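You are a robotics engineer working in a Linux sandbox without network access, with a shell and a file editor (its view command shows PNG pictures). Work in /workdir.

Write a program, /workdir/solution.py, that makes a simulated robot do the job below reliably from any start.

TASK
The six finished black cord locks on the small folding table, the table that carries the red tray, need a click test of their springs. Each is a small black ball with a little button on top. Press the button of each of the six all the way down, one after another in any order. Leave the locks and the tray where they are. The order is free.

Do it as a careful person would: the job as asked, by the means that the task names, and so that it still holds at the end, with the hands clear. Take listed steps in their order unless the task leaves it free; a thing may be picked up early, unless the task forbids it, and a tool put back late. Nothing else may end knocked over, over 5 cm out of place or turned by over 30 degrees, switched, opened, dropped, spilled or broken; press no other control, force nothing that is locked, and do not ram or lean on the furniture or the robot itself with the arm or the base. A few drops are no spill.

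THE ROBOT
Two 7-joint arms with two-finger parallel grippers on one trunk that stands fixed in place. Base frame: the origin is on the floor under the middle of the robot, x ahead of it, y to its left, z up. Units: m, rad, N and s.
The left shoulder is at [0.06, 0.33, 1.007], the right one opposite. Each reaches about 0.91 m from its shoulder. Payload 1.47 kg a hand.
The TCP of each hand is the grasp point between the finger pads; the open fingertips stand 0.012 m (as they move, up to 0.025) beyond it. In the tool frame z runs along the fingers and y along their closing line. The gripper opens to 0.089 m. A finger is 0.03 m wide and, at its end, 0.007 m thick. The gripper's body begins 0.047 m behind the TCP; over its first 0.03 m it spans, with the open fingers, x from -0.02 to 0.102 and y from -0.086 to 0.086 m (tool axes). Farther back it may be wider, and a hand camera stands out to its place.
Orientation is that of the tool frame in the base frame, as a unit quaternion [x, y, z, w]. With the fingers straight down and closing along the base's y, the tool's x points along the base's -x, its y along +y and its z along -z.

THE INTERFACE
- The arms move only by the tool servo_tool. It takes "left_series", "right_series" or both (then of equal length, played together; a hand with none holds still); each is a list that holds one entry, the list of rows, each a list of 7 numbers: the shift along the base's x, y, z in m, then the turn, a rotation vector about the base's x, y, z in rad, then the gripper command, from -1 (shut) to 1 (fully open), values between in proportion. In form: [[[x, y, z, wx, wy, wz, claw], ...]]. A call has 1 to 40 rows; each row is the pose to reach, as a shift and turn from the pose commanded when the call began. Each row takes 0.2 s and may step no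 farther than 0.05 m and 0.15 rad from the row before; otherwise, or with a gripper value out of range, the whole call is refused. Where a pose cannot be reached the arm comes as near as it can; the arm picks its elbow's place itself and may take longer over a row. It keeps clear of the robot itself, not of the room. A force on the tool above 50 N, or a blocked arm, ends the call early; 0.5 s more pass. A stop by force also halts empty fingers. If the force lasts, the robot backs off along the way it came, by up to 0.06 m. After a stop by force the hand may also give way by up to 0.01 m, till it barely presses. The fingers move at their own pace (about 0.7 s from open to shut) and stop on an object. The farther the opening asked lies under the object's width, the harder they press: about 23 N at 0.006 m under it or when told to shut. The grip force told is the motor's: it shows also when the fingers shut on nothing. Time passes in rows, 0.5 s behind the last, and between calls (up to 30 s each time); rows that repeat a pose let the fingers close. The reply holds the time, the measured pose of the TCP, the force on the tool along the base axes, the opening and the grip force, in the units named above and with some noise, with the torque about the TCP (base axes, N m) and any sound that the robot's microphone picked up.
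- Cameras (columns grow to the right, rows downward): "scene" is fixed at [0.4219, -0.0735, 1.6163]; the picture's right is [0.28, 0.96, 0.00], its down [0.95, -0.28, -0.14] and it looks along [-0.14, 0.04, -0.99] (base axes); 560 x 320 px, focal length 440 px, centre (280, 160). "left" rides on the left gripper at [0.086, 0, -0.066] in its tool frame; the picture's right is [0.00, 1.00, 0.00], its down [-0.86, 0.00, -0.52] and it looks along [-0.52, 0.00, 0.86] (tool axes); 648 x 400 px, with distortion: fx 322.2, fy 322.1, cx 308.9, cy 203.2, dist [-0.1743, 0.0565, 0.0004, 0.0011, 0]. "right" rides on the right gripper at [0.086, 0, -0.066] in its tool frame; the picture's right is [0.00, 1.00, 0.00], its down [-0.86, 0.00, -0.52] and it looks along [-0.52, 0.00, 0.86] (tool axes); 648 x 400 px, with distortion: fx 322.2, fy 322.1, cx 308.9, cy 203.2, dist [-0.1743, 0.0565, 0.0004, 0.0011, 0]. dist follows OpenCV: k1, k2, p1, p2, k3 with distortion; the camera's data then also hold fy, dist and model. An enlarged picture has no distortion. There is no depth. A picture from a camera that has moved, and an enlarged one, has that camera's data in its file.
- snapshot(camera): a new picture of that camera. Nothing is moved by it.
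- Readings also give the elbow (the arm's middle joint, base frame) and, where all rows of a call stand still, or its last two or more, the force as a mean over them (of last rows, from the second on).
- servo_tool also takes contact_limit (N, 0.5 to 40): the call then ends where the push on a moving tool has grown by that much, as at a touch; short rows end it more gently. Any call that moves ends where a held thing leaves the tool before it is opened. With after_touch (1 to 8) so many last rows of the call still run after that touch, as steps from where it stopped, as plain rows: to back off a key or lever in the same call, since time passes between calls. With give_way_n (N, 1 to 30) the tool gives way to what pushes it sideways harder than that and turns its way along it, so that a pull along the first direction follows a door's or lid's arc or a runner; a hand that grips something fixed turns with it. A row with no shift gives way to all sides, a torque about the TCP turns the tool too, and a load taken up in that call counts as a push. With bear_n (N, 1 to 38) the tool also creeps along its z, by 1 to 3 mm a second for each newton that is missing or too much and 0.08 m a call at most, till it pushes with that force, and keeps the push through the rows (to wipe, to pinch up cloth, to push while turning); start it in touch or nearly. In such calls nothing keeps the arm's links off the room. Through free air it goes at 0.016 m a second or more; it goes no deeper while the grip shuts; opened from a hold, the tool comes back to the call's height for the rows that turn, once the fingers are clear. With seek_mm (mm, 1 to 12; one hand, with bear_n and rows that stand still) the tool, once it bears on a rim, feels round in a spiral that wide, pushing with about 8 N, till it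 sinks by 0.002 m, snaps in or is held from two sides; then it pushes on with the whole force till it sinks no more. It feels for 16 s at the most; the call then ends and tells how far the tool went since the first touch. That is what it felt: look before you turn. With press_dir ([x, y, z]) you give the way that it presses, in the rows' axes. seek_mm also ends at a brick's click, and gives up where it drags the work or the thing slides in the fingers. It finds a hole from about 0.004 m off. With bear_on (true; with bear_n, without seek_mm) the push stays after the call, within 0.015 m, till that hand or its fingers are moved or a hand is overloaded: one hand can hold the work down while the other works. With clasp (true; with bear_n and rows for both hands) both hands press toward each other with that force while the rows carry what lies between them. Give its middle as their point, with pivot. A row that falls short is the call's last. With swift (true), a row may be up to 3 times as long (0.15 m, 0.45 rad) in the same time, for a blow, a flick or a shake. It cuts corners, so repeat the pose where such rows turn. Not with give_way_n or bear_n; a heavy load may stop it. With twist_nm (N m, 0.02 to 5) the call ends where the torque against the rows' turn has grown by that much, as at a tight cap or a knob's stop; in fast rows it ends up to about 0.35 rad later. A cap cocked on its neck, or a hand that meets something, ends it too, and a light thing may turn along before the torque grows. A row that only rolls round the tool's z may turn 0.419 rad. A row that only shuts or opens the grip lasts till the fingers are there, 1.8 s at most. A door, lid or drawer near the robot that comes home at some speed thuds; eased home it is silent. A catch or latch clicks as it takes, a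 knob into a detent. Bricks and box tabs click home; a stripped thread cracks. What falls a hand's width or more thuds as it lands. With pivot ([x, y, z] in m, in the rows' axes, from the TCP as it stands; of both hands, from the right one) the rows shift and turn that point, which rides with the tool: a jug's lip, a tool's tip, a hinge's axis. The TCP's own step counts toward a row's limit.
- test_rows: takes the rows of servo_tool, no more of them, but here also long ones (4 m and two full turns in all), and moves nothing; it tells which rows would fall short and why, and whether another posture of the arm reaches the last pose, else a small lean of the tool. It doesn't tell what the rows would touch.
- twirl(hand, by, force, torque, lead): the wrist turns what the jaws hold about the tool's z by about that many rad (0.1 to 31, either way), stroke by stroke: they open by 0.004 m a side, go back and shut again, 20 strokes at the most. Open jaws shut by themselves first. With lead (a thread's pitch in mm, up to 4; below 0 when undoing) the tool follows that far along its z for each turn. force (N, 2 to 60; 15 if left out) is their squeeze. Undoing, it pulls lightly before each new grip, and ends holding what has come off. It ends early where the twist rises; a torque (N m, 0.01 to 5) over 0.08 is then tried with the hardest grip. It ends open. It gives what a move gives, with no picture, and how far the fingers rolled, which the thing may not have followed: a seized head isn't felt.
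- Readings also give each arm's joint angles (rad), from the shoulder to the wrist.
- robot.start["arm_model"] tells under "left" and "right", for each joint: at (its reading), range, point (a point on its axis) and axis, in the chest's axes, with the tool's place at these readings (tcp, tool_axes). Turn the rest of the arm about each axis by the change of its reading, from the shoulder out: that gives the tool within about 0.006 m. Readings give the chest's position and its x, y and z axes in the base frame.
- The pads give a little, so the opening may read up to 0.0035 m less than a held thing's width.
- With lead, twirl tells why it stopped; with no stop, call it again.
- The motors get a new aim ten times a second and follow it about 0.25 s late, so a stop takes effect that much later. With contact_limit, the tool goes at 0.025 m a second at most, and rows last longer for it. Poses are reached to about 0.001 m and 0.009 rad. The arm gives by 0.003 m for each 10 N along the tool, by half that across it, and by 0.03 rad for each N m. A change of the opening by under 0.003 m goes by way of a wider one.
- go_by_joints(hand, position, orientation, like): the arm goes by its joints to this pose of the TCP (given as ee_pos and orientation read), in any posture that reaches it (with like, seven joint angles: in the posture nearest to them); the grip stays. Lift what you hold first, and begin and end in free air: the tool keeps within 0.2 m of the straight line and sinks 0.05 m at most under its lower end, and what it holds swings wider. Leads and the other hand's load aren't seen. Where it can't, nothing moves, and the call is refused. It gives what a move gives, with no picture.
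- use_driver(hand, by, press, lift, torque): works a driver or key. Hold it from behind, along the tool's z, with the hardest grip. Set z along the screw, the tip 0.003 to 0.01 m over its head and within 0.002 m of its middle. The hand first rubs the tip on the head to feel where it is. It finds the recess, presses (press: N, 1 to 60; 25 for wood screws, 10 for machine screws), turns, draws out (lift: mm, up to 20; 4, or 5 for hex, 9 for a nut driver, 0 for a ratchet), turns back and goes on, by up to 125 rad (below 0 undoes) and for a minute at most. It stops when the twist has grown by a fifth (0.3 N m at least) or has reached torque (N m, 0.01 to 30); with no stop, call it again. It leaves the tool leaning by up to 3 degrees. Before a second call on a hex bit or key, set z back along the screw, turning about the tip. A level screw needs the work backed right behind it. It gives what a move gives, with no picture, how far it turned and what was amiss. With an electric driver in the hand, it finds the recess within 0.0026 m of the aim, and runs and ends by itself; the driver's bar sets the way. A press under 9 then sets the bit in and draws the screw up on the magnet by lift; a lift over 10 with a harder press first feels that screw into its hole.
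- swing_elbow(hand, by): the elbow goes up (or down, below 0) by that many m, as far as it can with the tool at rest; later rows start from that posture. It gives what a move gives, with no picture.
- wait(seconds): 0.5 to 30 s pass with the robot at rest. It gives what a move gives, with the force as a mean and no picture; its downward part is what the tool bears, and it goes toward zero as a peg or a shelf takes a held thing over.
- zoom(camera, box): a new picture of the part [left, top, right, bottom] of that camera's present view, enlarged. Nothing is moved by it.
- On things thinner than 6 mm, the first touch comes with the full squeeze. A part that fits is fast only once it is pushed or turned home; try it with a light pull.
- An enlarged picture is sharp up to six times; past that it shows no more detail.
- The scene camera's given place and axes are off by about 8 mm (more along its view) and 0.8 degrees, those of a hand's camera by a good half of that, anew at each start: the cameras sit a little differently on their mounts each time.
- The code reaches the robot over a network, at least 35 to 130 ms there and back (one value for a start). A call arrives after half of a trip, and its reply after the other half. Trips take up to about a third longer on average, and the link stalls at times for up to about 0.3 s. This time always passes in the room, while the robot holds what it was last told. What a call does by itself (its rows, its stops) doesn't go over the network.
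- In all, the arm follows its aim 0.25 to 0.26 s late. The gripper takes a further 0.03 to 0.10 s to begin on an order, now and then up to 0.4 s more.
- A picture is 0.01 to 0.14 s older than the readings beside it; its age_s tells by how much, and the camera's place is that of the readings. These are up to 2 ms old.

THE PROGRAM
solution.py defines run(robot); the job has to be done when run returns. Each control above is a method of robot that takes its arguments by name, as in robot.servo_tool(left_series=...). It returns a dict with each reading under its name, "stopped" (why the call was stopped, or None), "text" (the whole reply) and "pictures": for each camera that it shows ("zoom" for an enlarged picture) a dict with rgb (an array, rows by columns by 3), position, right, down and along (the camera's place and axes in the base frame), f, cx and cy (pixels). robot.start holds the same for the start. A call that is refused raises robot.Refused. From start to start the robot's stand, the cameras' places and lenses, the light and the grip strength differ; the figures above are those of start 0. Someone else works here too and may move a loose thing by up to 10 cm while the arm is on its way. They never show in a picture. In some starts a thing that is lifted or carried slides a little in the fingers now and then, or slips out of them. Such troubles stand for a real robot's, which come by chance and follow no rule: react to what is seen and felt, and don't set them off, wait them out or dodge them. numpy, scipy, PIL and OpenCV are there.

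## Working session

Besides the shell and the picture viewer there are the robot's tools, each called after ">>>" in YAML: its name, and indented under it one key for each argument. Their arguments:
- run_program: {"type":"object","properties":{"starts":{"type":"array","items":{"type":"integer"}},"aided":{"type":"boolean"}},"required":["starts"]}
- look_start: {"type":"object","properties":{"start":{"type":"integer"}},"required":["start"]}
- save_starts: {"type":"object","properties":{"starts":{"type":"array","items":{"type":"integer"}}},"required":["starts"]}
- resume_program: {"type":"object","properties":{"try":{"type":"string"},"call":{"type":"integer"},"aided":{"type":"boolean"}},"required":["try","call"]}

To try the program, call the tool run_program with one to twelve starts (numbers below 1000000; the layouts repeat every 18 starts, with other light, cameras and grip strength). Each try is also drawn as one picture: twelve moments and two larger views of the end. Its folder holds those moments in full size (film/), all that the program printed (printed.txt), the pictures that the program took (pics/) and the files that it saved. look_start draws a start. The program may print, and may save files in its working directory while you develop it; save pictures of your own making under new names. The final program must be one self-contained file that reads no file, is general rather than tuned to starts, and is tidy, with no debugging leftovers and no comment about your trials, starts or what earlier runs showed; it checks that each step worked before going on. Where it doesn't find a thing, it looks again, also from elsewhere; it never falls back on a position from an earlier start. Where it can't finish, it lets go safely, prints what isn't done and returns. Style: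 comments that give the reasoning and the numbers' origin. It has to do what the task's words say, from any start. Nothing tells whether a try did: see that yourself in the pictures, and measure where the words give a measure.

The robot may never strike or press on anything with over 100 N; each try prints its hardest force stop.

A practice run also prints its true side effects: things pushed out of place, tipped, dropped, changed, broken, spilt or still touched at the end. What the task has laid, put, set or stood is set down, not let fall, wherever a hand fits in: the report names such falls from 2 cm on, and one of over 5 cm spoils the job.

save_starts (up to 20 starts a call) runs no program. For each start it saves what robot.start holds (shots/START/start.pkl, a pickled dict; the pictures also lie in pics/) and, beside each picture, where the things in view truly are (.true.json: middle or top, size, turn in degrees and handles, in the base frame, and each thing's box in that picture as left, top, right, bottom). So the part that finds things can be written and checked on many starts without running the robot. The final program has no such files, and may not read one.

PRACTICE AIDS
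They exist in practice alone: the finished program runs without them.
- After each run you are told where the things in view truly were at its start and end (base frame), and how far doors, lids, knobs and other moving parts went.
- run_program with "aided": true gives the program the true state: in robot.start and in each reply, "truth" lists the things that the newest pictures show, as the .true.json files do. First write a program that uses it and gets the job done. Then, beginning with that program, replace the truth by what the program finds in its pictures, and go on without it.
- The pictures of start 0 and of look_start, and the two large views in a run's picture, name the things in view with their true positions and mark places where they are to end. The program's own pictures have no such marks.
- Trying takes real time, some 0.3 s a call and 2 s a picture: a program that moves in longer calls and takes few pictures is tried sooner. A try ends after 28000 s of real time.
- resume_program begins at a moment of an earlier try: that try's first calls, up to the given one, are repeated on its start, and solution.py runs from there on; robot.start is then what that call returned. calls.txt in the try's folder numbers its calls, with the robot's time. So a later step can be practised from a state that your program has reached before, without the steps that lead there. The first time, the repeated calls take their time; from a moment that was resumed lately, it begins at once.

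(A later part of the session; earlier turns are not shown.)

>>> run_program:
  starts: [8006,31036,31031,31039,31040,873079,31021,873066]

```text
start 8006: the program ran to its end; ended at 85 s after 54 calls; force stops 0; side effects: none; picture: runs/019_start8006/film.png
truly, at the start (base frame, m): captive push button middle [0.453, 0.002, 0.679], slid to -0.0 (shut 0.0, open 0.003); captive push button middle [0.426, -0.029, 0.679], slid to -0.0 (shut 0.0, open 0.003); captive push button middle [0.459, -0.03, 0.679], slid to -0.0 (shut 0.0, open 0.003); captive push button middle [0.419, 0.004, 0.679], slid to -0.0 (shut 0.0, open 0.003); captive push button middle [0.488, 0.004, 0.68], slid to -0.0 (shut 0.0, open 0.003); captive push button middle [0.453, 0.04, 0.679], slid to -0.0 (shut 0.0, open 0.003); cord lock middle [0.453, 0.04, 0.672], turned 162.0 degrees; cord lock middle [0.459, -0.03, 0.672], turned 177.0 degrees; cord lock middle [0.426, -0.029, 0.672], turned 123.0 degrees; cord lock middle [0.488, 0.004, 0.672], turned 178.0 degrees; red tray middle [0.454, 0.005, 0.685], turned 48.0 degrees; cord lock middle [0.453, 0.002, 0.672], turned -171.0 degrees; cord lock middle [0.419, 0.004, 0.672], turned 138.0 degrees; kitchen scale middle [0.389, 0.615, 0.709], turned -135.0 degrees; folding table middle [0.495, 0.049, 0.33], turned 45.0 degrees
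truly, at the end (base frame, m): captive push button middle [0.454, 0.002, 0.679], slid to -0.0 (shut 0.0, open 0.003); captive push button middle [0.427, -0.03, 0.679], slid to -0.0 (shut 0.0, open 0.003); captive push button middle [0.46, -0.031, 0.679], slid to -0.0 (shut 0.0, open 0.003); captive push button middle [0.42, 0.003, 0.679], slid to -0.0 (shut 0.0, open 0.003); captive push button middle [0.489, 0.004, 0.68], slid to -0.0 (shut 0.0, open 0.003); captive push button middle [0.453, 0.04, 0.679], slid to -0.0 (shut 0.0, open 0.003); red tray middle [0.454, 0.005, 0.685], turned 48.0 degrees; cord lock middle [0.427, -0.03, 0.672], turned 123.0 degrees; cord lock middle [0.42, 0.003, 0.672], turned 138.0 degrees; cord lock middle [0.454, 0.002, 0.672], turned -171.0 degrees; cord lock middle [0.46, -0.031, 0.672], turned 177.0 degrees; cord lock middle [0.453, 0.04, 0.672], turned 162.0 degrees; cord lock middle [0.489, 0.004, 0.672], turned 178.0 degrees; folding table middle [0.495, 0.049, 0.33], turned 45.0 degrees
truly, parts that move: captive push button slides from 0 (shut) to 3 (open) mm: -0 at the start, -0 to 3.4 on the way, -0 at the end
6 of 6 buttons pressed to the stop, each with a click.

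start 31036: the program ran to its end; ended at 84 s after 53 calls; force stops 0; side effects: none; picture: runs/019_start31036/film.png
truly, at the start (base frame, m): captive push button middle [0.453, 0.073, 0.679], slid to -0.0 (shut 0.0, open 0.003); captive push button middle [0.426, 0.041, 0.679], slid to -0.0 (shut 0.0, open 0.003); captive push button middle [0.459, 0.04, 0.679], slid to -0.0 (shut 0.0, open 0.003); captive push button middle [0.419, 0.075, 0.679], slid to -0.0 (shut 0.0, open 0.003); captive push button middle [0.488, 0.075, 0.68], slid to -0.0 (shut 0.0, open 0.003); captive push button middle [0.453, 0.111, 0.679], slid to -0.0 (shut 0.0, open 0.003); cord lock middle [0.459, 0.04, 0.672], turned 177.0 degrees; cord lock middle [0.488, 0.075, 0.672], turned 178.0 degrees; cord lock middle [0.426, 0.041, 0.672], turned 123.0 degrees; red tray middle [0.454, 0.076, 0.685], turned 48.0 degrees; cord lock middle [0.453, 0.073, 0.672], turned -171.0 degrees; cord lock middle [0.419, 0.075, 0.672], turned 138.0 degrees; cord lock middle [0.453, 0.111, 0.672], turned 162.0 degrees; kitchen scale middle [0.389, 0.686, 0.709], turned -135.0 degrees; folding table middle [0.495, 0.12, 0.33], turned 45.0 degrees
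truly, at the end (base frame, m): captive push button middle [0.454, 0.073, 0.679], slid to -0.0 (shut 0.0, open 0.003); captive push button middle [0.426, 0.041, 0.679], slid to -0.0 (shut 0.0, open 0.003); captive push button middle [0.46, 0.04, 0.679], slid to -0.0 (shut 0.0, open 0.003); captive push button middle [0.419, 0.075, 0.679], slid to -0.0 (shut 0.0, open 0.003); captive push button middle [0.488, 0.075, 0.68], slid to -0.0 (shut 0.0, open 0.003); captive push button middle [0.453, 0.111, 0.679], slid to -0.0 (shut 0.0, open 0.003); red tray middle [0.454, 0.076, 0.685], turned 48.0 degrees; cord lock middle [0.419, 0.075, 0.672], turned 138.0 degrees; cord lock middle [0.454, 0.073, 0.672], turned -171.0 degrees; cord lock middle [0.453, 0.111, 0.672], turned 162.0 degrees; cord lock middle [0.426, 0.041, 0.672], turned 123.0 degrees; cord lock middle [0.46, 0.04, 0.672], turned 177.0 degrees; cord lock middle [0.488, 0.075, 0.672], turned 178.0 degrees; folding table middle [0.495, 0.12, 0.33], turned 45.0 degrees
truly, parts that move: captive push button slides from 0 (shut) to 3 (open) mm: -0 at the start, -0 to 3.4 on the way, -0 at the end
6 of 6 buttons pressed to the stop, each with a click.

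start 31031: the program ran to its end; ended at 82 s after 53 calls; force stops 0; side effects: none; picture: runs/019_start31031/film.png
truly, at the start (base frame, m): captive push button middle [0.453, 0.002, 0.679], slid to -0.0 (shut 0.0, open 0.003); captive push button middle [0.426, -0.029, 0.679], slid to -0.0 (shut 0.0, open 0.003); captive push button middle [0.459, -0.03, 0.679], slid to -0.0 (shut 0.0, open 0.003); captive push button middle [0.419, 0.004, 0.679], slid to -0.0 (shut 0.0, open 0.003); captive push button middle [0.488, 0.004, 0.68], slid to -0.0 (shut 0.0, open 0.003); captive push button middle [0.453, 0.04, 0.679], slid to -0.0 (shut 0.0, open 0.003); cord lock middle [0.426, -0.029, 0.672], turned 123.0 degrees; cord lock middle [0.459, -0.03, 0.672], turned 177.0 degrees; cord lock middle [0.419, 0.004, 0.672], turned 138.0 degrees; cord lock middle [0.453, 0.002, 0.672], turned -171.0 degrees; red tray middle [0.454, 0.005, 0.685], turned 48.0 degrees; cord lock middle [0.488, 0.004, 0.672], turned 178.0 degrees; cord lock middle [0.453, 0.04, 0.672], turned 162.0 degrees; folding table middle [0.495, 0.049, 0.33], turned 45.0 degrees
truly, at the end (base frame, m): captive push button middle [0.453, 0.003, 0.679], slid to -0.0 (shut 0.0, open 0.003); captive push button middle [0.426, -0.03, 0.679], slid to -0.0 (shut 0.0, open 0.003); captive push button middle [0.46, -0.03, 0.679], slid to -0.0 (shut 0.0, open 0.003); captive push button middle [0.419, 0.004, 0.679], slid to -0.0 (shut 0.0, open 0.003); captive push button middle [0.488, 0.005, 0.68], slid to -0.0 (shut 0.0, open 0.003); captive push button middle [0.453, 0.041, 0.679], slid to -0.0 (shut 0.0, open 0.003); red tray middle [0.454, 0.005, 0.685], turned 48.0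 degrees; cord lock middle [0.419, 0.004, 0.672], turned 138.0 degrees; cord lock middle [0.453, 0.003, 0.672], turned -171.0 degrees; cord lock middle [0.453, 0.041, 0.672], turned 162.0 degrees; cord lock middle [0.426, -0.03, 0.672], turned 123.0 degrees; cord lock middle [0.46, -0.03, 0.672], turned 177.0 degrees; cord lock middle [0.488, 0.005, 0.672], turned 178.0 degrees; folding table middle [0.495, 0.049, 0.33], turned 45.0 degrees
truly, parts that move: captive push button slides from 0 (shut) to 3 (open) mm: -0 at the start, -0 to 3.4 on the way, -0 at the end
6 of 6 buttons pressed to the stop, each with a click.

start 31039: the program ran to its end; ended at 93 s after 58 calls; force stops 0; side effects: none; picture: runs/019_start31039/film.png
truly, at the start (base frame, m): captive push button middle [0.453, 0.073, 0.679], slid to -0.0 (shut 0.0, open 0.003); captive push button middle [0.426, 0.041, 0.679], slid to -0.0 (shut 0.0, open 0.003); captive push button middle [0.459, 0.04, 0.679], slid to -0.0 (shut 0.0, open 0.003); captive push button middle [0.419, 0.075, 0.679], slid to -0.0 (shut 0.0, open 0.003); captive push button middle [0.488, 0.075, 0.68], slid to -0.0 (shut 0.0, open 0.003); captive push button middle [0.453, 0.111, 0.679], slid to -0.0 (shut 0.0, open 0.003); cord lock middle [0.459, 0.04, 0.672], turned 177.0 degrees; cord lock middle [0.488, 0.075, 0.672], turned 178.0 degrees; cord lock middle [0.426, 0.041, 0.672], turned 123.0 degrees; red tray middle [0.454, 0.076, 0.685], turned 48.0 degrees; cord lock middle [0.453, 0.073, 0.672], turned -171.0 degrees; cord lock middle [0.453, 0.111, 0.672], turned 162.0 degrees; cord lock middle [0.419, 0.075, 0.672], turned 138.0 degrees; kitchen scale middle [0.389, 0.686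, 0.709], turned -135.0 degrees
truly, at the end (base frame, m): captive push button middle [0.454, 0.072, 0.679], slid to -0.0 (shut 0.0, open 0.003); captive push button middle [0.427, 0.04, 0.679], slid to -0.0 (shut 0.0, open 0.003); captive push button middle [0.46, 0.039, 0.679], slid to -0.0 (shut 0.0, open 0.003); captive push button middle [0.419, 0.074, 0.679], slid to -0.0 (shut 0.0, open 0.003); captive push button middle [0.488, 0.075, 0.68], slid to -0.0 (shut 0.0, open 0.003); captive push button middle [0.453, 0.111, 0.679], slid to -0.0 (shut 0.0, open 0.003); red tray middle [0.454, 0.076, 0.685], turned 48.0 degrees; cord lock middle [0.427, 0.04, 0.672], turned 123.0 degrees; cord lock middle [0.419, 0.074, 0.672], turned 138.0 degrees; cord lock middle [0.454, 0.072, 0.672], turned -171.0 degrees; cord lock middle [0.46, 0.039, 0.672], turned 177.0 degrees; cord lock middle [0.453, 0.111, 0.672], turned 162.0 degrees; cord lock middle [0.488, 0.075, 0.672], turned 178.0 degrees; folding table middle [0.495, 0.12, 0.33], turned 45.0 degrees
truly, parts that move: captive push button slides from 0 (shut) to 3 (open) mm: -0 at the start, -0 to 3.4 on the way, -0 at the end
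6 of 6 buttons pressed to the stop, each with a click.

start 31040: the program ran to its end; ended at 81 s after 52 calls; force stops 0; side effects: none; picture: runs/019_start31040/film.png
truly, at the start (base frame, m): captive push button middle [0.453, 0.002, 0.679], slid to -0.0 (shut 0.0, open 0.003); captive push button middle [0.426, -0.029, 0.679], slid to -0.0 (shut 0.0, open 0.003); captive push button middle [0.459, -0.03, 0.679], slid to -0.0 (shut 0.0, open 0.003); captive push button middle [0.419, 0.004, 0.679], slid to -0.0 (shut 0.0, open 0.003); captive push button middle [0.488, 0.004, 0.68], slid to -0.0 (shut 0.0, open 0.003); captive push button middle [0.453, 0.04, 0.679], slid to -0.0 (shut 0.0, open 0.003); cord lock middle [0.453, 0.04, 0.672], turned 162.0 degrees; cord lock middle [0.488, 0.004, 0.672], turned 178.0 degrees; red tray middle [0.454, 0.005, 0.685], turned 48.0 degrees; cord lock middle [0.453, 0.002, 0.672], turned -171.0 degrees; cord lock middle [0.419, 0.004, 0.672], turned 138.0 degrees; cord lock middle [0.459, -0.03, 0.672], turned 177.0 degrees; cord lock middle [0.426, -0.029, 0.672], turned 123.0 degrees; folding table middle [0.495, 0.049, 0.33], turned 45.0 degrees
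truly, at the end (base frame, m): captive push button middle [0.454, 0.001, 0.679], slid to -0.0 (shut 0.0, open 0.003); captive push button middle [0.426, -0.03, 0.679], slid to -0.0 (shut 0.0, open 0.003); captive push button middle [0.459, -0.03, 0.679], slid to -0.0 (shut 0.0, open 0.003); captive push button middle [0.419, 0.003, 0.679], slid to -0.0 (shut 0.0, open 0.003); captive push button middle [0.488, 0.005, 0.68], slid to -0.0 (shut 0.0, open 0.003); captive push button middle [0.454, 0.04, 0.679], slid to -0.0 (shut 0.0, open 0.003); red tray middle [0.454, 0.005, 0.685], turned 48.0 degrees; cord lock middle [0.426, -0.03, 0.672], turned 123.0 degrees; cord lock middle [0.419, 0.003, 0.672], turned 138.0 degrees; cord lock middle [0.454, 0.001, 0.672], turned -171.0 degrees; cord lock middle [0.459, -0.031, 0.672], turned 177.0 degrees; cord lock middle [0.488, 0.005, 0.672], turned 178.0 degrees; cord lock middle [0.454, 0.04, 0.672], turned 162.0 degrees; folding table middle [0.495, 0.049, 0.33], turned 45.0 degrees
truly, parts that move: captive push button slides from 0 (shut) to 3 (open) mm: -0 at the start, -0 to 3.4 on the way, -0 at the end
6 of 6 buttons pressed to the stop, each with a click.

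start 873079: the program ran to its end; ended at 85 s after 53 calls; force stops 0; side effects: none; picture: runs/019_start873079/film.png
truly, at the start (base frame, m): captive push button middle [0.453, 0.073, 0.679], slid to -0.0 (shut 0.0, open 0.003); captive push button middle [0.426, 0.041, 0.679], slid to -0.0 (shut 0.0, open 0.003); captive push button middle [0.459, 0.04, 0.679], slid to -0.0 (shut 0.0, open 0.003); captive push button middle [0.419, 0.075, 0.679], slid to -0.0 (shut 0.0, open 0.003); captive push button middle [0.488, 0.075, 0.68], slid to -0.0 (shut 0.0, open 0.003); captive push button middle [0.453, 0.111, 0.679], slid to -0.0 (shut 0.0, open 0.003); cord lock middle [0.459, 0.04, 0.672], turned 177.0 degrees; cord lock middle [0.426, 0.041, 0.672], turned 123.0 degrees; cord lock middle [0.488, 0.075, 0.672], turned 178.0 degrees; cord lock middle [0.453, 0.073, 0.672], turned -171.0 degrees; red tray middle [0.454, 0.076, 0.685], turned 48.0 degrees; cord lock middle [0.453, 0.111, 0.672], turned 162.0 degrees; cord lock middle [0.419, 0.075, 0.672], turned 138.0 degrees
truly, at the end (base frame, m): captive push button middle [0.454, 0.073, 0.679], slid to -0.0 (shut 0.0, open 0.003); captive push button middle [0.426, 0.041, 0.679], slid to -0.0 (shut 0.0, open 0.003); captive push button middle [0.461, 0.04, 0.679], slid to -0.0 (shut 0.0, open 0.003); captive push button middle [0.419, 0.073, 0.679], slid to -0.0 (shut 0.0, open 0.003); captive push button middle [0.489, 0.075, 0.68], slid to -0.0 (shut 0.0, open 0.003); captive push button middle [0.453, 0.11, 0.679], slid to -0.0 (shut 0.0, open 0.003); red tray middle [0.454, 0.076, 0.685], turned 48.0 degrees; cord lock middle [0.426, 0.041, 0.672], turned 123.0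 degrees; cord lock middle [0.419, 0.073, 0.672], turned 138.0 degrees; cord lock middle [0.454, 0.073, 0.672], turned -171.0 degrees; cord lock middle [0.461, 0.04, 0.672], turned 177.0 degrees; cord lock middle [0.489, 0.075, 0.672], turned 178.0 degrees; cord lock middle [0.454, 0.11, 0.672], turned 162.0 degrees; folding table middle [0.495, 0.12, 0.33], turned 45.0 degrees
truly, parts that move: captive push button slides from 0 (shut) to 3 (open) mm: -0 at the start, -0 to 3.4 on the way, -0 at the end
6 of 6 buttons pressed to the stop, each with a click.

start 31021: the program ran to its end; ended at 86 s after 53 calls; force stops 0; side effects: none; picture: runs/019_start31021/film.png
truly, at the start (base frame, m): captive push button middle [0.453, 0.073, 0.679], slid to -0.0 (shut 0.0, open 0.003); captive push button middle [0.426, 0.041, 0.679], slid to -0.0 (shut 0.0, open 0.003); captive push button middle [0.459, 0.04, 0.679], slid to -0.0 (shut 0.0, open 0.003); captive push button middle [0.419, 0.075, 0.679], slid to -0.0 (shut 0.0, open 0.003); captive push button middle [0.488, 0.075, 0.68], slid to -0.0 (shut 0.0, open 0.003); captive push button middle [0.453, 0.111, 0.679], slid to -0.0 (shut 0.0, open 0.003); cord lock middle [0.453, 0.111, 0.672], turned 162.0 degrees; red tray middle [0.454, 0.076, 0.685], turned 48.0 degrees; cord lock middle [0.453, 0.073, 0.672], turned -171.0 degrees; cord lock middle [0.488, 0.075, 0.672], turned 178.0 degrees; cord lock middle [0.419, 0.075, 0.672], turned 138.0 degrees; cord lock middle [0.459, 0.04, 0.672], turned 177.0 degrees; cord lock middle [0.426, 0.041, 0.672], turned 123.0 degrees; folding table middle [0.495, 0.12, 0.33], turned 45.0 degrees
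truly, at the end (base frame, m): captive push button middle [0.454, 0.072, 0.679], slid to -0.0 (shut 0.0, open 0.003); captive push button middle [0.426, 0.041, 0.679], slid to -0.0 (shut 0.0, open 0.003); captive push button middle [0.46, 0.039, 0.679], slid to -0.0 (shut 0.0, open 0.003); captive push button middle [0.419, 0.074, 0.679], slid to -0.0 (shut 0.0, open 0.003); captive push button middle [0.488, 0.075, 0.68], slid to -0.0 (shut 0.0, open 0.003); captive push button middle [0.454, 0.11, 0.679], slid to -0.0 (shut 0.0, open 0.003); red tray middle [0.454, 0.076, 0.685], turned 48.0 degrees; cord lock middle [0.426, 0.041, 0.672], turned 123.0 degrees; cord lock middle [0.419, 0.074, 0.672], turned 138.0 degrees; cord lock middle [0.454, 0.072, 0.672], turned -171.0 degrees; cord lock middle [0.46, 0.039, 0.672], turned 177.0 degrees; cord lock middle [0.454, 0.11, 0.672], turned 162.0 degrees; cord lock middle [0.488, 0.075, 0.672], turned 178.0 degrees; folding table middle [0.495, 0.12, 0.33], turned 45.0 degrees
truly, parts that move: captive push button slides from 0 (shut) to 3 (open) mm: -0 at the start, -0 to 3.4 on the way, -0 at the end
6 of 6 buttons pressed to the stop, each with a click.

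start 873066: the program ran to its end; ended at 84 s after 54 calls; force stops 0; side effects: none; picture: runs/019_start873066/film.png
truly, at the start (base frame, m): captive push button middle [0.453, 0.073, 0.679], slid to -0.0 (shut 0.0, open 0.003); captive push button middle [0.426, 0.041, 0.679], slid to -0.0 (shut 0.0, open 0.003); captive push button middle [0.459, 0.04, 0.679], slid to -0.0 (shut 0.0, open 0.003); captive push button middle [0.419, 0.075, 0.679], slid to -0.0 (shut 0.0, open 0.003); captive push button middle [0.488, 0.075, 0.68], slid to -0.0 (shut 0.0, open 0.003); captive push button middle [0.453, 0.111, 0.679], slid to -0.0 (shut 0.0, open 0.003); cord lock middle [0.453, 0.111, 0.672], turned 162.0 degrees; cord lock middle [0.459, 0.04, 0.672], turned 177.0 degrees; cord lock middle [0.488, 0.075, 0.672], turned 178.0 degrees; cord lock middle [0.426, 0.041, 0.672], turned 123.0 degrees; red tray middle [0.454, 0.076, 0.685], turned 48.0 degrees; cord lock middle [0.453, 0.073, 0.672], turned -171.0 degrees; cord lock middle [0.419, 0.075, 0.672], turned 138.0 degrees; folding table middle [0.495, 0.12, 0.33], turned 45.0 degrees; kitchen scale middle [0.389, 0.686, 0.709], turned -135.0 degrees
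truly, at the end (base frame, m): captive push button middle [0.455, 0.073, 0.679], slid to -0.0 (shut 0.0, open 0.003); captive push button middle [0.427, 0.041, 0.679], slid to -0.0 (shut 0.0, open 0.003); captive push button middle [0.461, 0.04, 0.679], slid to -0.0 (shut 0.0, open 0.003); captive push button middle [0.419, 0.073, 0.679], slid to -0.0 (shut 0.0, open 0.003); captive push button middle [0.489, 0.075, 0.68], slid to -0.0 (shut 0.0, open 0.003); captive push button middle [0.454, 0.111, 0.679], slid to -0.0 (shut 0.0, open 0.003); red tray middle [0.454, 0.076, 0.685], turned 48.0 degrees; cord lock middle [0.419, 0.073, 0.672], turned 138.0 degrees; cord lock middle [0.455, 0.073, 0.672], turned -171.0 degrees; cord lock middle [0.454, 0.111, 0.672], turned 162.0 degrees; cord lock middle [0.427, 0.041, 0.672], turned 123.0 degrees; cord lock middle [0.461, 0.04, 0.672], turned 177.0 degrees; cord lock middle [0.489, 0.075, 0.672], turned 178.0 degrees; folding table middle [0.495, 0.12, 0.33], turned 45.0 degrees
truly, parts that move: captive push button slides from 0 (shut) to 3 (open) mm: -0 at the start, -0 to 3.4 on the way, -0 at the end
6 of 6 buttons pressed to the stop, each with a click.
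```

```bash
cd /workdir && cat core.py debug_tail.py harness_tail.py > solution.py
```

```text
(no output)
```

>>> run_program:
  starts: [3,0]
  aided: true

```text
start 3: the program ran to its end; ended at 119 s after 73 calls; force stops 0; side effects: none; picture: runs/020_start3/film.png
truly, at the start (base frame, m): captive push button middle [0.453, -0.068, 0.679], slid to -0.0 (shut 0.0, open 0.003); captive push button middle [0.459, -0.101, 0.679], slid to -0.0 (shut 0.0, open 0.003); captive push button middle [0.488, -0.066, 0.68], slid to -0.0 (shut 0.0, open 0.003); captive push button middle [0.453, -0.03, 0.679], slid to -0.0 (shut 0.0, open 0.003); cord lock middle [0.453, -0.03, 0.672], turned 162.0 degrees; cord lock middle [0.488, -0.066, 0.672], turned 178.0 degrees; cord lock middle [0.459, -0.101, 0.672], turned 177.0 degrees; red tray middle [0.454, -0.065, 0.685], turned 48.0 degrees; cord lock middle [0.426, -0.1, 0.672], turned 123.0 degrees; cord lock middle [0.453, -0.069, 0.672], turned -171.0 degrees; cord lock middle [0.419, -0.067, 0.672], turned 138.0 degrees; folding table middle [0.495, -0.021, 0.33], turned 45.0 degrees
truly, at the end (base frame, m): captive push button middle [0.464, -0.057, 0.679], slid to -0.0 (shut 0.0, open 0.003); captive push button middle [0.435, -0.09, 0.679], slid to -0.0 (shut 0.0, open 0.003); captive push button middle [0.469, -0.09, 0.679], slid to -0.0 (shut 0.0, open 0.003); captive push button middle [0.428, -0.056, 0.679], slid to -0.0 (shut 0.0, open 0.003); captive push button middle [0.497, -0.056, 0.68], slid to -0.0 (shut 0.0, open 0.003); captive push button middle [0.463, -0.019, 0.679], slid to -0.0 (shut 0.0, open 0.003); red tray middle [0.463, -0.055, 0.685], turned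 47.0 degrees; cord lock middle [0.428, -0.056, 0.672], turned 138.0 degrees; cord lock middle [0.464, -0.057, 0.672], turned -171.0 degrees; cord lock middle [0.463, -0.019, 0.672], turned 161.0 degrees; cord lock middle [0.435, -0.09, 0.672], turned 122.0 degrees; cord lock middle [0.469, -0.09, 0.672], turned 177.0 degrees; cord lock middle [0.497, -0.056, 0.672], turned 177.0 degrees; folding table middle [0.495, -0.021, 0.33], turned 45.0 degrees; kitchen scale middle [0.389, 0.544, 0.709], turned -135.0 degrees
truly, parts that move: captive push button slides from 0 (shut) to 3 (open) mm: -0 at the start, -0 to 3.4 on the way, -0 at the end
SCENARIO survey_tray
tray [ 0.4301 -0.0616  0.6472]
HARNESS dragged the tray
cal [6, 6, 6, 6, 6] None None
cal [6, 6, 6, 6, 6] [1.6 0.5 1.4 0.7 2.6 3.8] 0.6727
[ 0.464 -0.058  0.673] yaw 2.54 62.6 True z=0.7052 c=0 F=7.2 off=[ 1.1 -0.5] now=0.0034
[ 0.498 -0.057  0.673] yaw 2.54 73.6 True z=0.7053 c=0 F=7.5 off=[ 2.8 -0.4] now=0.0034
[ 0.469 -0.091  0.673] yaw 2.54 83.5 True z=0.7051 c=0 F=7.5 off=[-0.2  0. ] now=0.0034
[ 0.436 -0.09   0.673] yaw 2.54 94.6 True z=0.7052 c=0 F=7.2 off=[0.8 0.9] now=0.0034
[ 0.429 -0.056  0.673] yaw 2.54 105.6 True z=0.7050 c=0 F=7.2 off=[0.6 0.2] now=0.0034
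[ 0.463 -0.02   0.673] yaw 2.54 116.6 True z=0.7051 c=0 F=7.2 off=[1.6 0. ] now=0.0034
6 of 6 buttons pressed to the stop, each with a click.

start 0: the program ran to its end; ended at 124 s after 66 calls; force stops 0; side effects: black lock was pushed out of place; picture: runs/020_start0/film.png
truly, at the start (base frame, m): captive push button middle [0.453, -0.068, 0.679], slid to -0.0 (shut 0.0, open 0.003); captive push button middle [0.426, -0.1, 0.679], slid to -0.0 (shut 0.0, open 0.003); captive push button middle [0.459, -0.101, 0.679], slid to -0.0 (shut 0.0, open 0.003); captive push button middle [0.419, -0.067, 0.679], slid to -0.0 (shut 0.0, open 0.003); captive push button middle [0.488, -0.066, 0.68], slid to -0.0 (shut 0.0, open 0.003); captive push button middle [0.453, -0.03, 0.679], slid to -0.0 (shut 0.0, open 0.003); cord lock middle [0.453, -0.03, 0.672], turned 162.0 degrees; cord lock middle [0.488, -0.066, 0.672], turned 178.0 degrees; red tray middle [0.454, -0.065, 0.685], turned 48.0 degrees; cord lock middle [0.453, -0.069, 0.672], turned -171.0 degrees; cord lock middle [0.419, -0.067, 0.672], turned 138.0 degrees; cord lock middle [0.459, -0.101, 0.672], turned 177.0 degrees; cord lock middle [0.426, -0.1, 0.672], turned 123.0 degrees; folding table middle [0.495, -0.021, 0.33], turned 45.0 degrees
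truly, at the end (base frame, m): captive push button middle [0.455, -0.067, 0.679], slid to -0.0 (shut 0.0, open 0.003); captive push button middle [0.429, -0.015, 0.679], slid to -0.0 (shut 0.0, open 0.003); captive push button middle [0.461, -0.1, 0.679], slid to -0.0 (shut 0.0, open 0.003); captive push button middle [0.419, -0.066, 0.679], slid to -0.0 (shut 0.0, open 0.003); captive push button middle [0.488, -0.066, 0.68], slid to -0.0 (shut 0.0, open 0.003); captive push button middle [0.454, -0.029, 0.679], slid to -0.0 (shut 0.0, open 0.003); red tray middle [0.454, -0.065, 0.685], turned 48.0 degrees; cord lock middle [0.419, -0.066, 0.672], turned 138.0 degrees; cord lock middle [0.454, -0.029, 0.672], turned 162.0 degrees; cord lock middle [0.455, -0.067, 0.672], turned -171.0 degrees; cord lock middle [0.429, -0.015, 0.672], turned 115.0 degrees; cord lock middle [0.488, -0.066, 0.672], turned 178.0 degrees; cord lock middle [0.461, -0.1, 0.672], turned 177.0 degrees; folding table middle [0.495, -0.021, 0.33], turned 45.0 degrees; kitchen scale middle [0.389, 0.544, 0.709], turned -135.0 degrees; kitchen scale tare button middle [0.289, 0.566, 0.719], slid to -0.0 (shut 0.0, open 0.002)
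truly, parts that move: captive push button slides from 0 (shut) to 3 (open) mm: -0 at the start, -0 to 3.4 on the way, -0 at the end; kitchen scale tare button slides from 0 (shut) to 2 (open) mm: -0 at the start, -0 to -0 on the way, -0 at the end
SCENARIO wall
tray [ 0.4596 -0.0683  0.6649]
cal [6, 6, 6, 6, 6] [-0.1 -4.7 -3.4 -0.3  3.6  4. ] 0.6723
[ 0.454 -0.069  0.672] yaw 2.54 34.0 True z=0.7052 c=0 F=7.0 off=[ 0.9 -1.2] now=0.0034
[ 0.46  -0.101  0.672] yaw 2.54 44.3 True z=0.7055 c=0 F=7.1 off=[-0.4 -0.8] now=0.0034
HARNESS moved [ 0.4268 -0.1009  0.672 ] to [ 0.4287 -0.0153  0.672 ]
Something has been moved; the locks were found anew.
[ 0.419 -0.067  0.672] yaw 2.54 83.9 True z=0.7051 c=0 F=7.1 off=[ 0.8 -1. ] now=0.0034
[ 0.454 -0.031  0.672] yaw 2.54 94.3 True z=0.7053 c=0 F=7.2 off=[ 0.1 -0.6] now=0.0034
[ 0.429 -0.015  0.672] yaw 0.89 108.0 True z=0.7050 c=0 F=7.3 off=[1. 0.] now=0.0034
[ 0.489 -0.067  0.672] yaw 2.54 121.7 True z=0.7053 c=0 F=7.2 off=[ 0.3 -0.5] now=0.0034
6 of 6 buttons pressed to the stop, each with a click.
```

```bash
cd /workdir && cp core.py solution.py && cmp solution.py runs/019_start8006/solution.py && echo "clean file restored, same as in the last unaided batch"
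```

```text
clean file restored, same as in the last unaided batch
```

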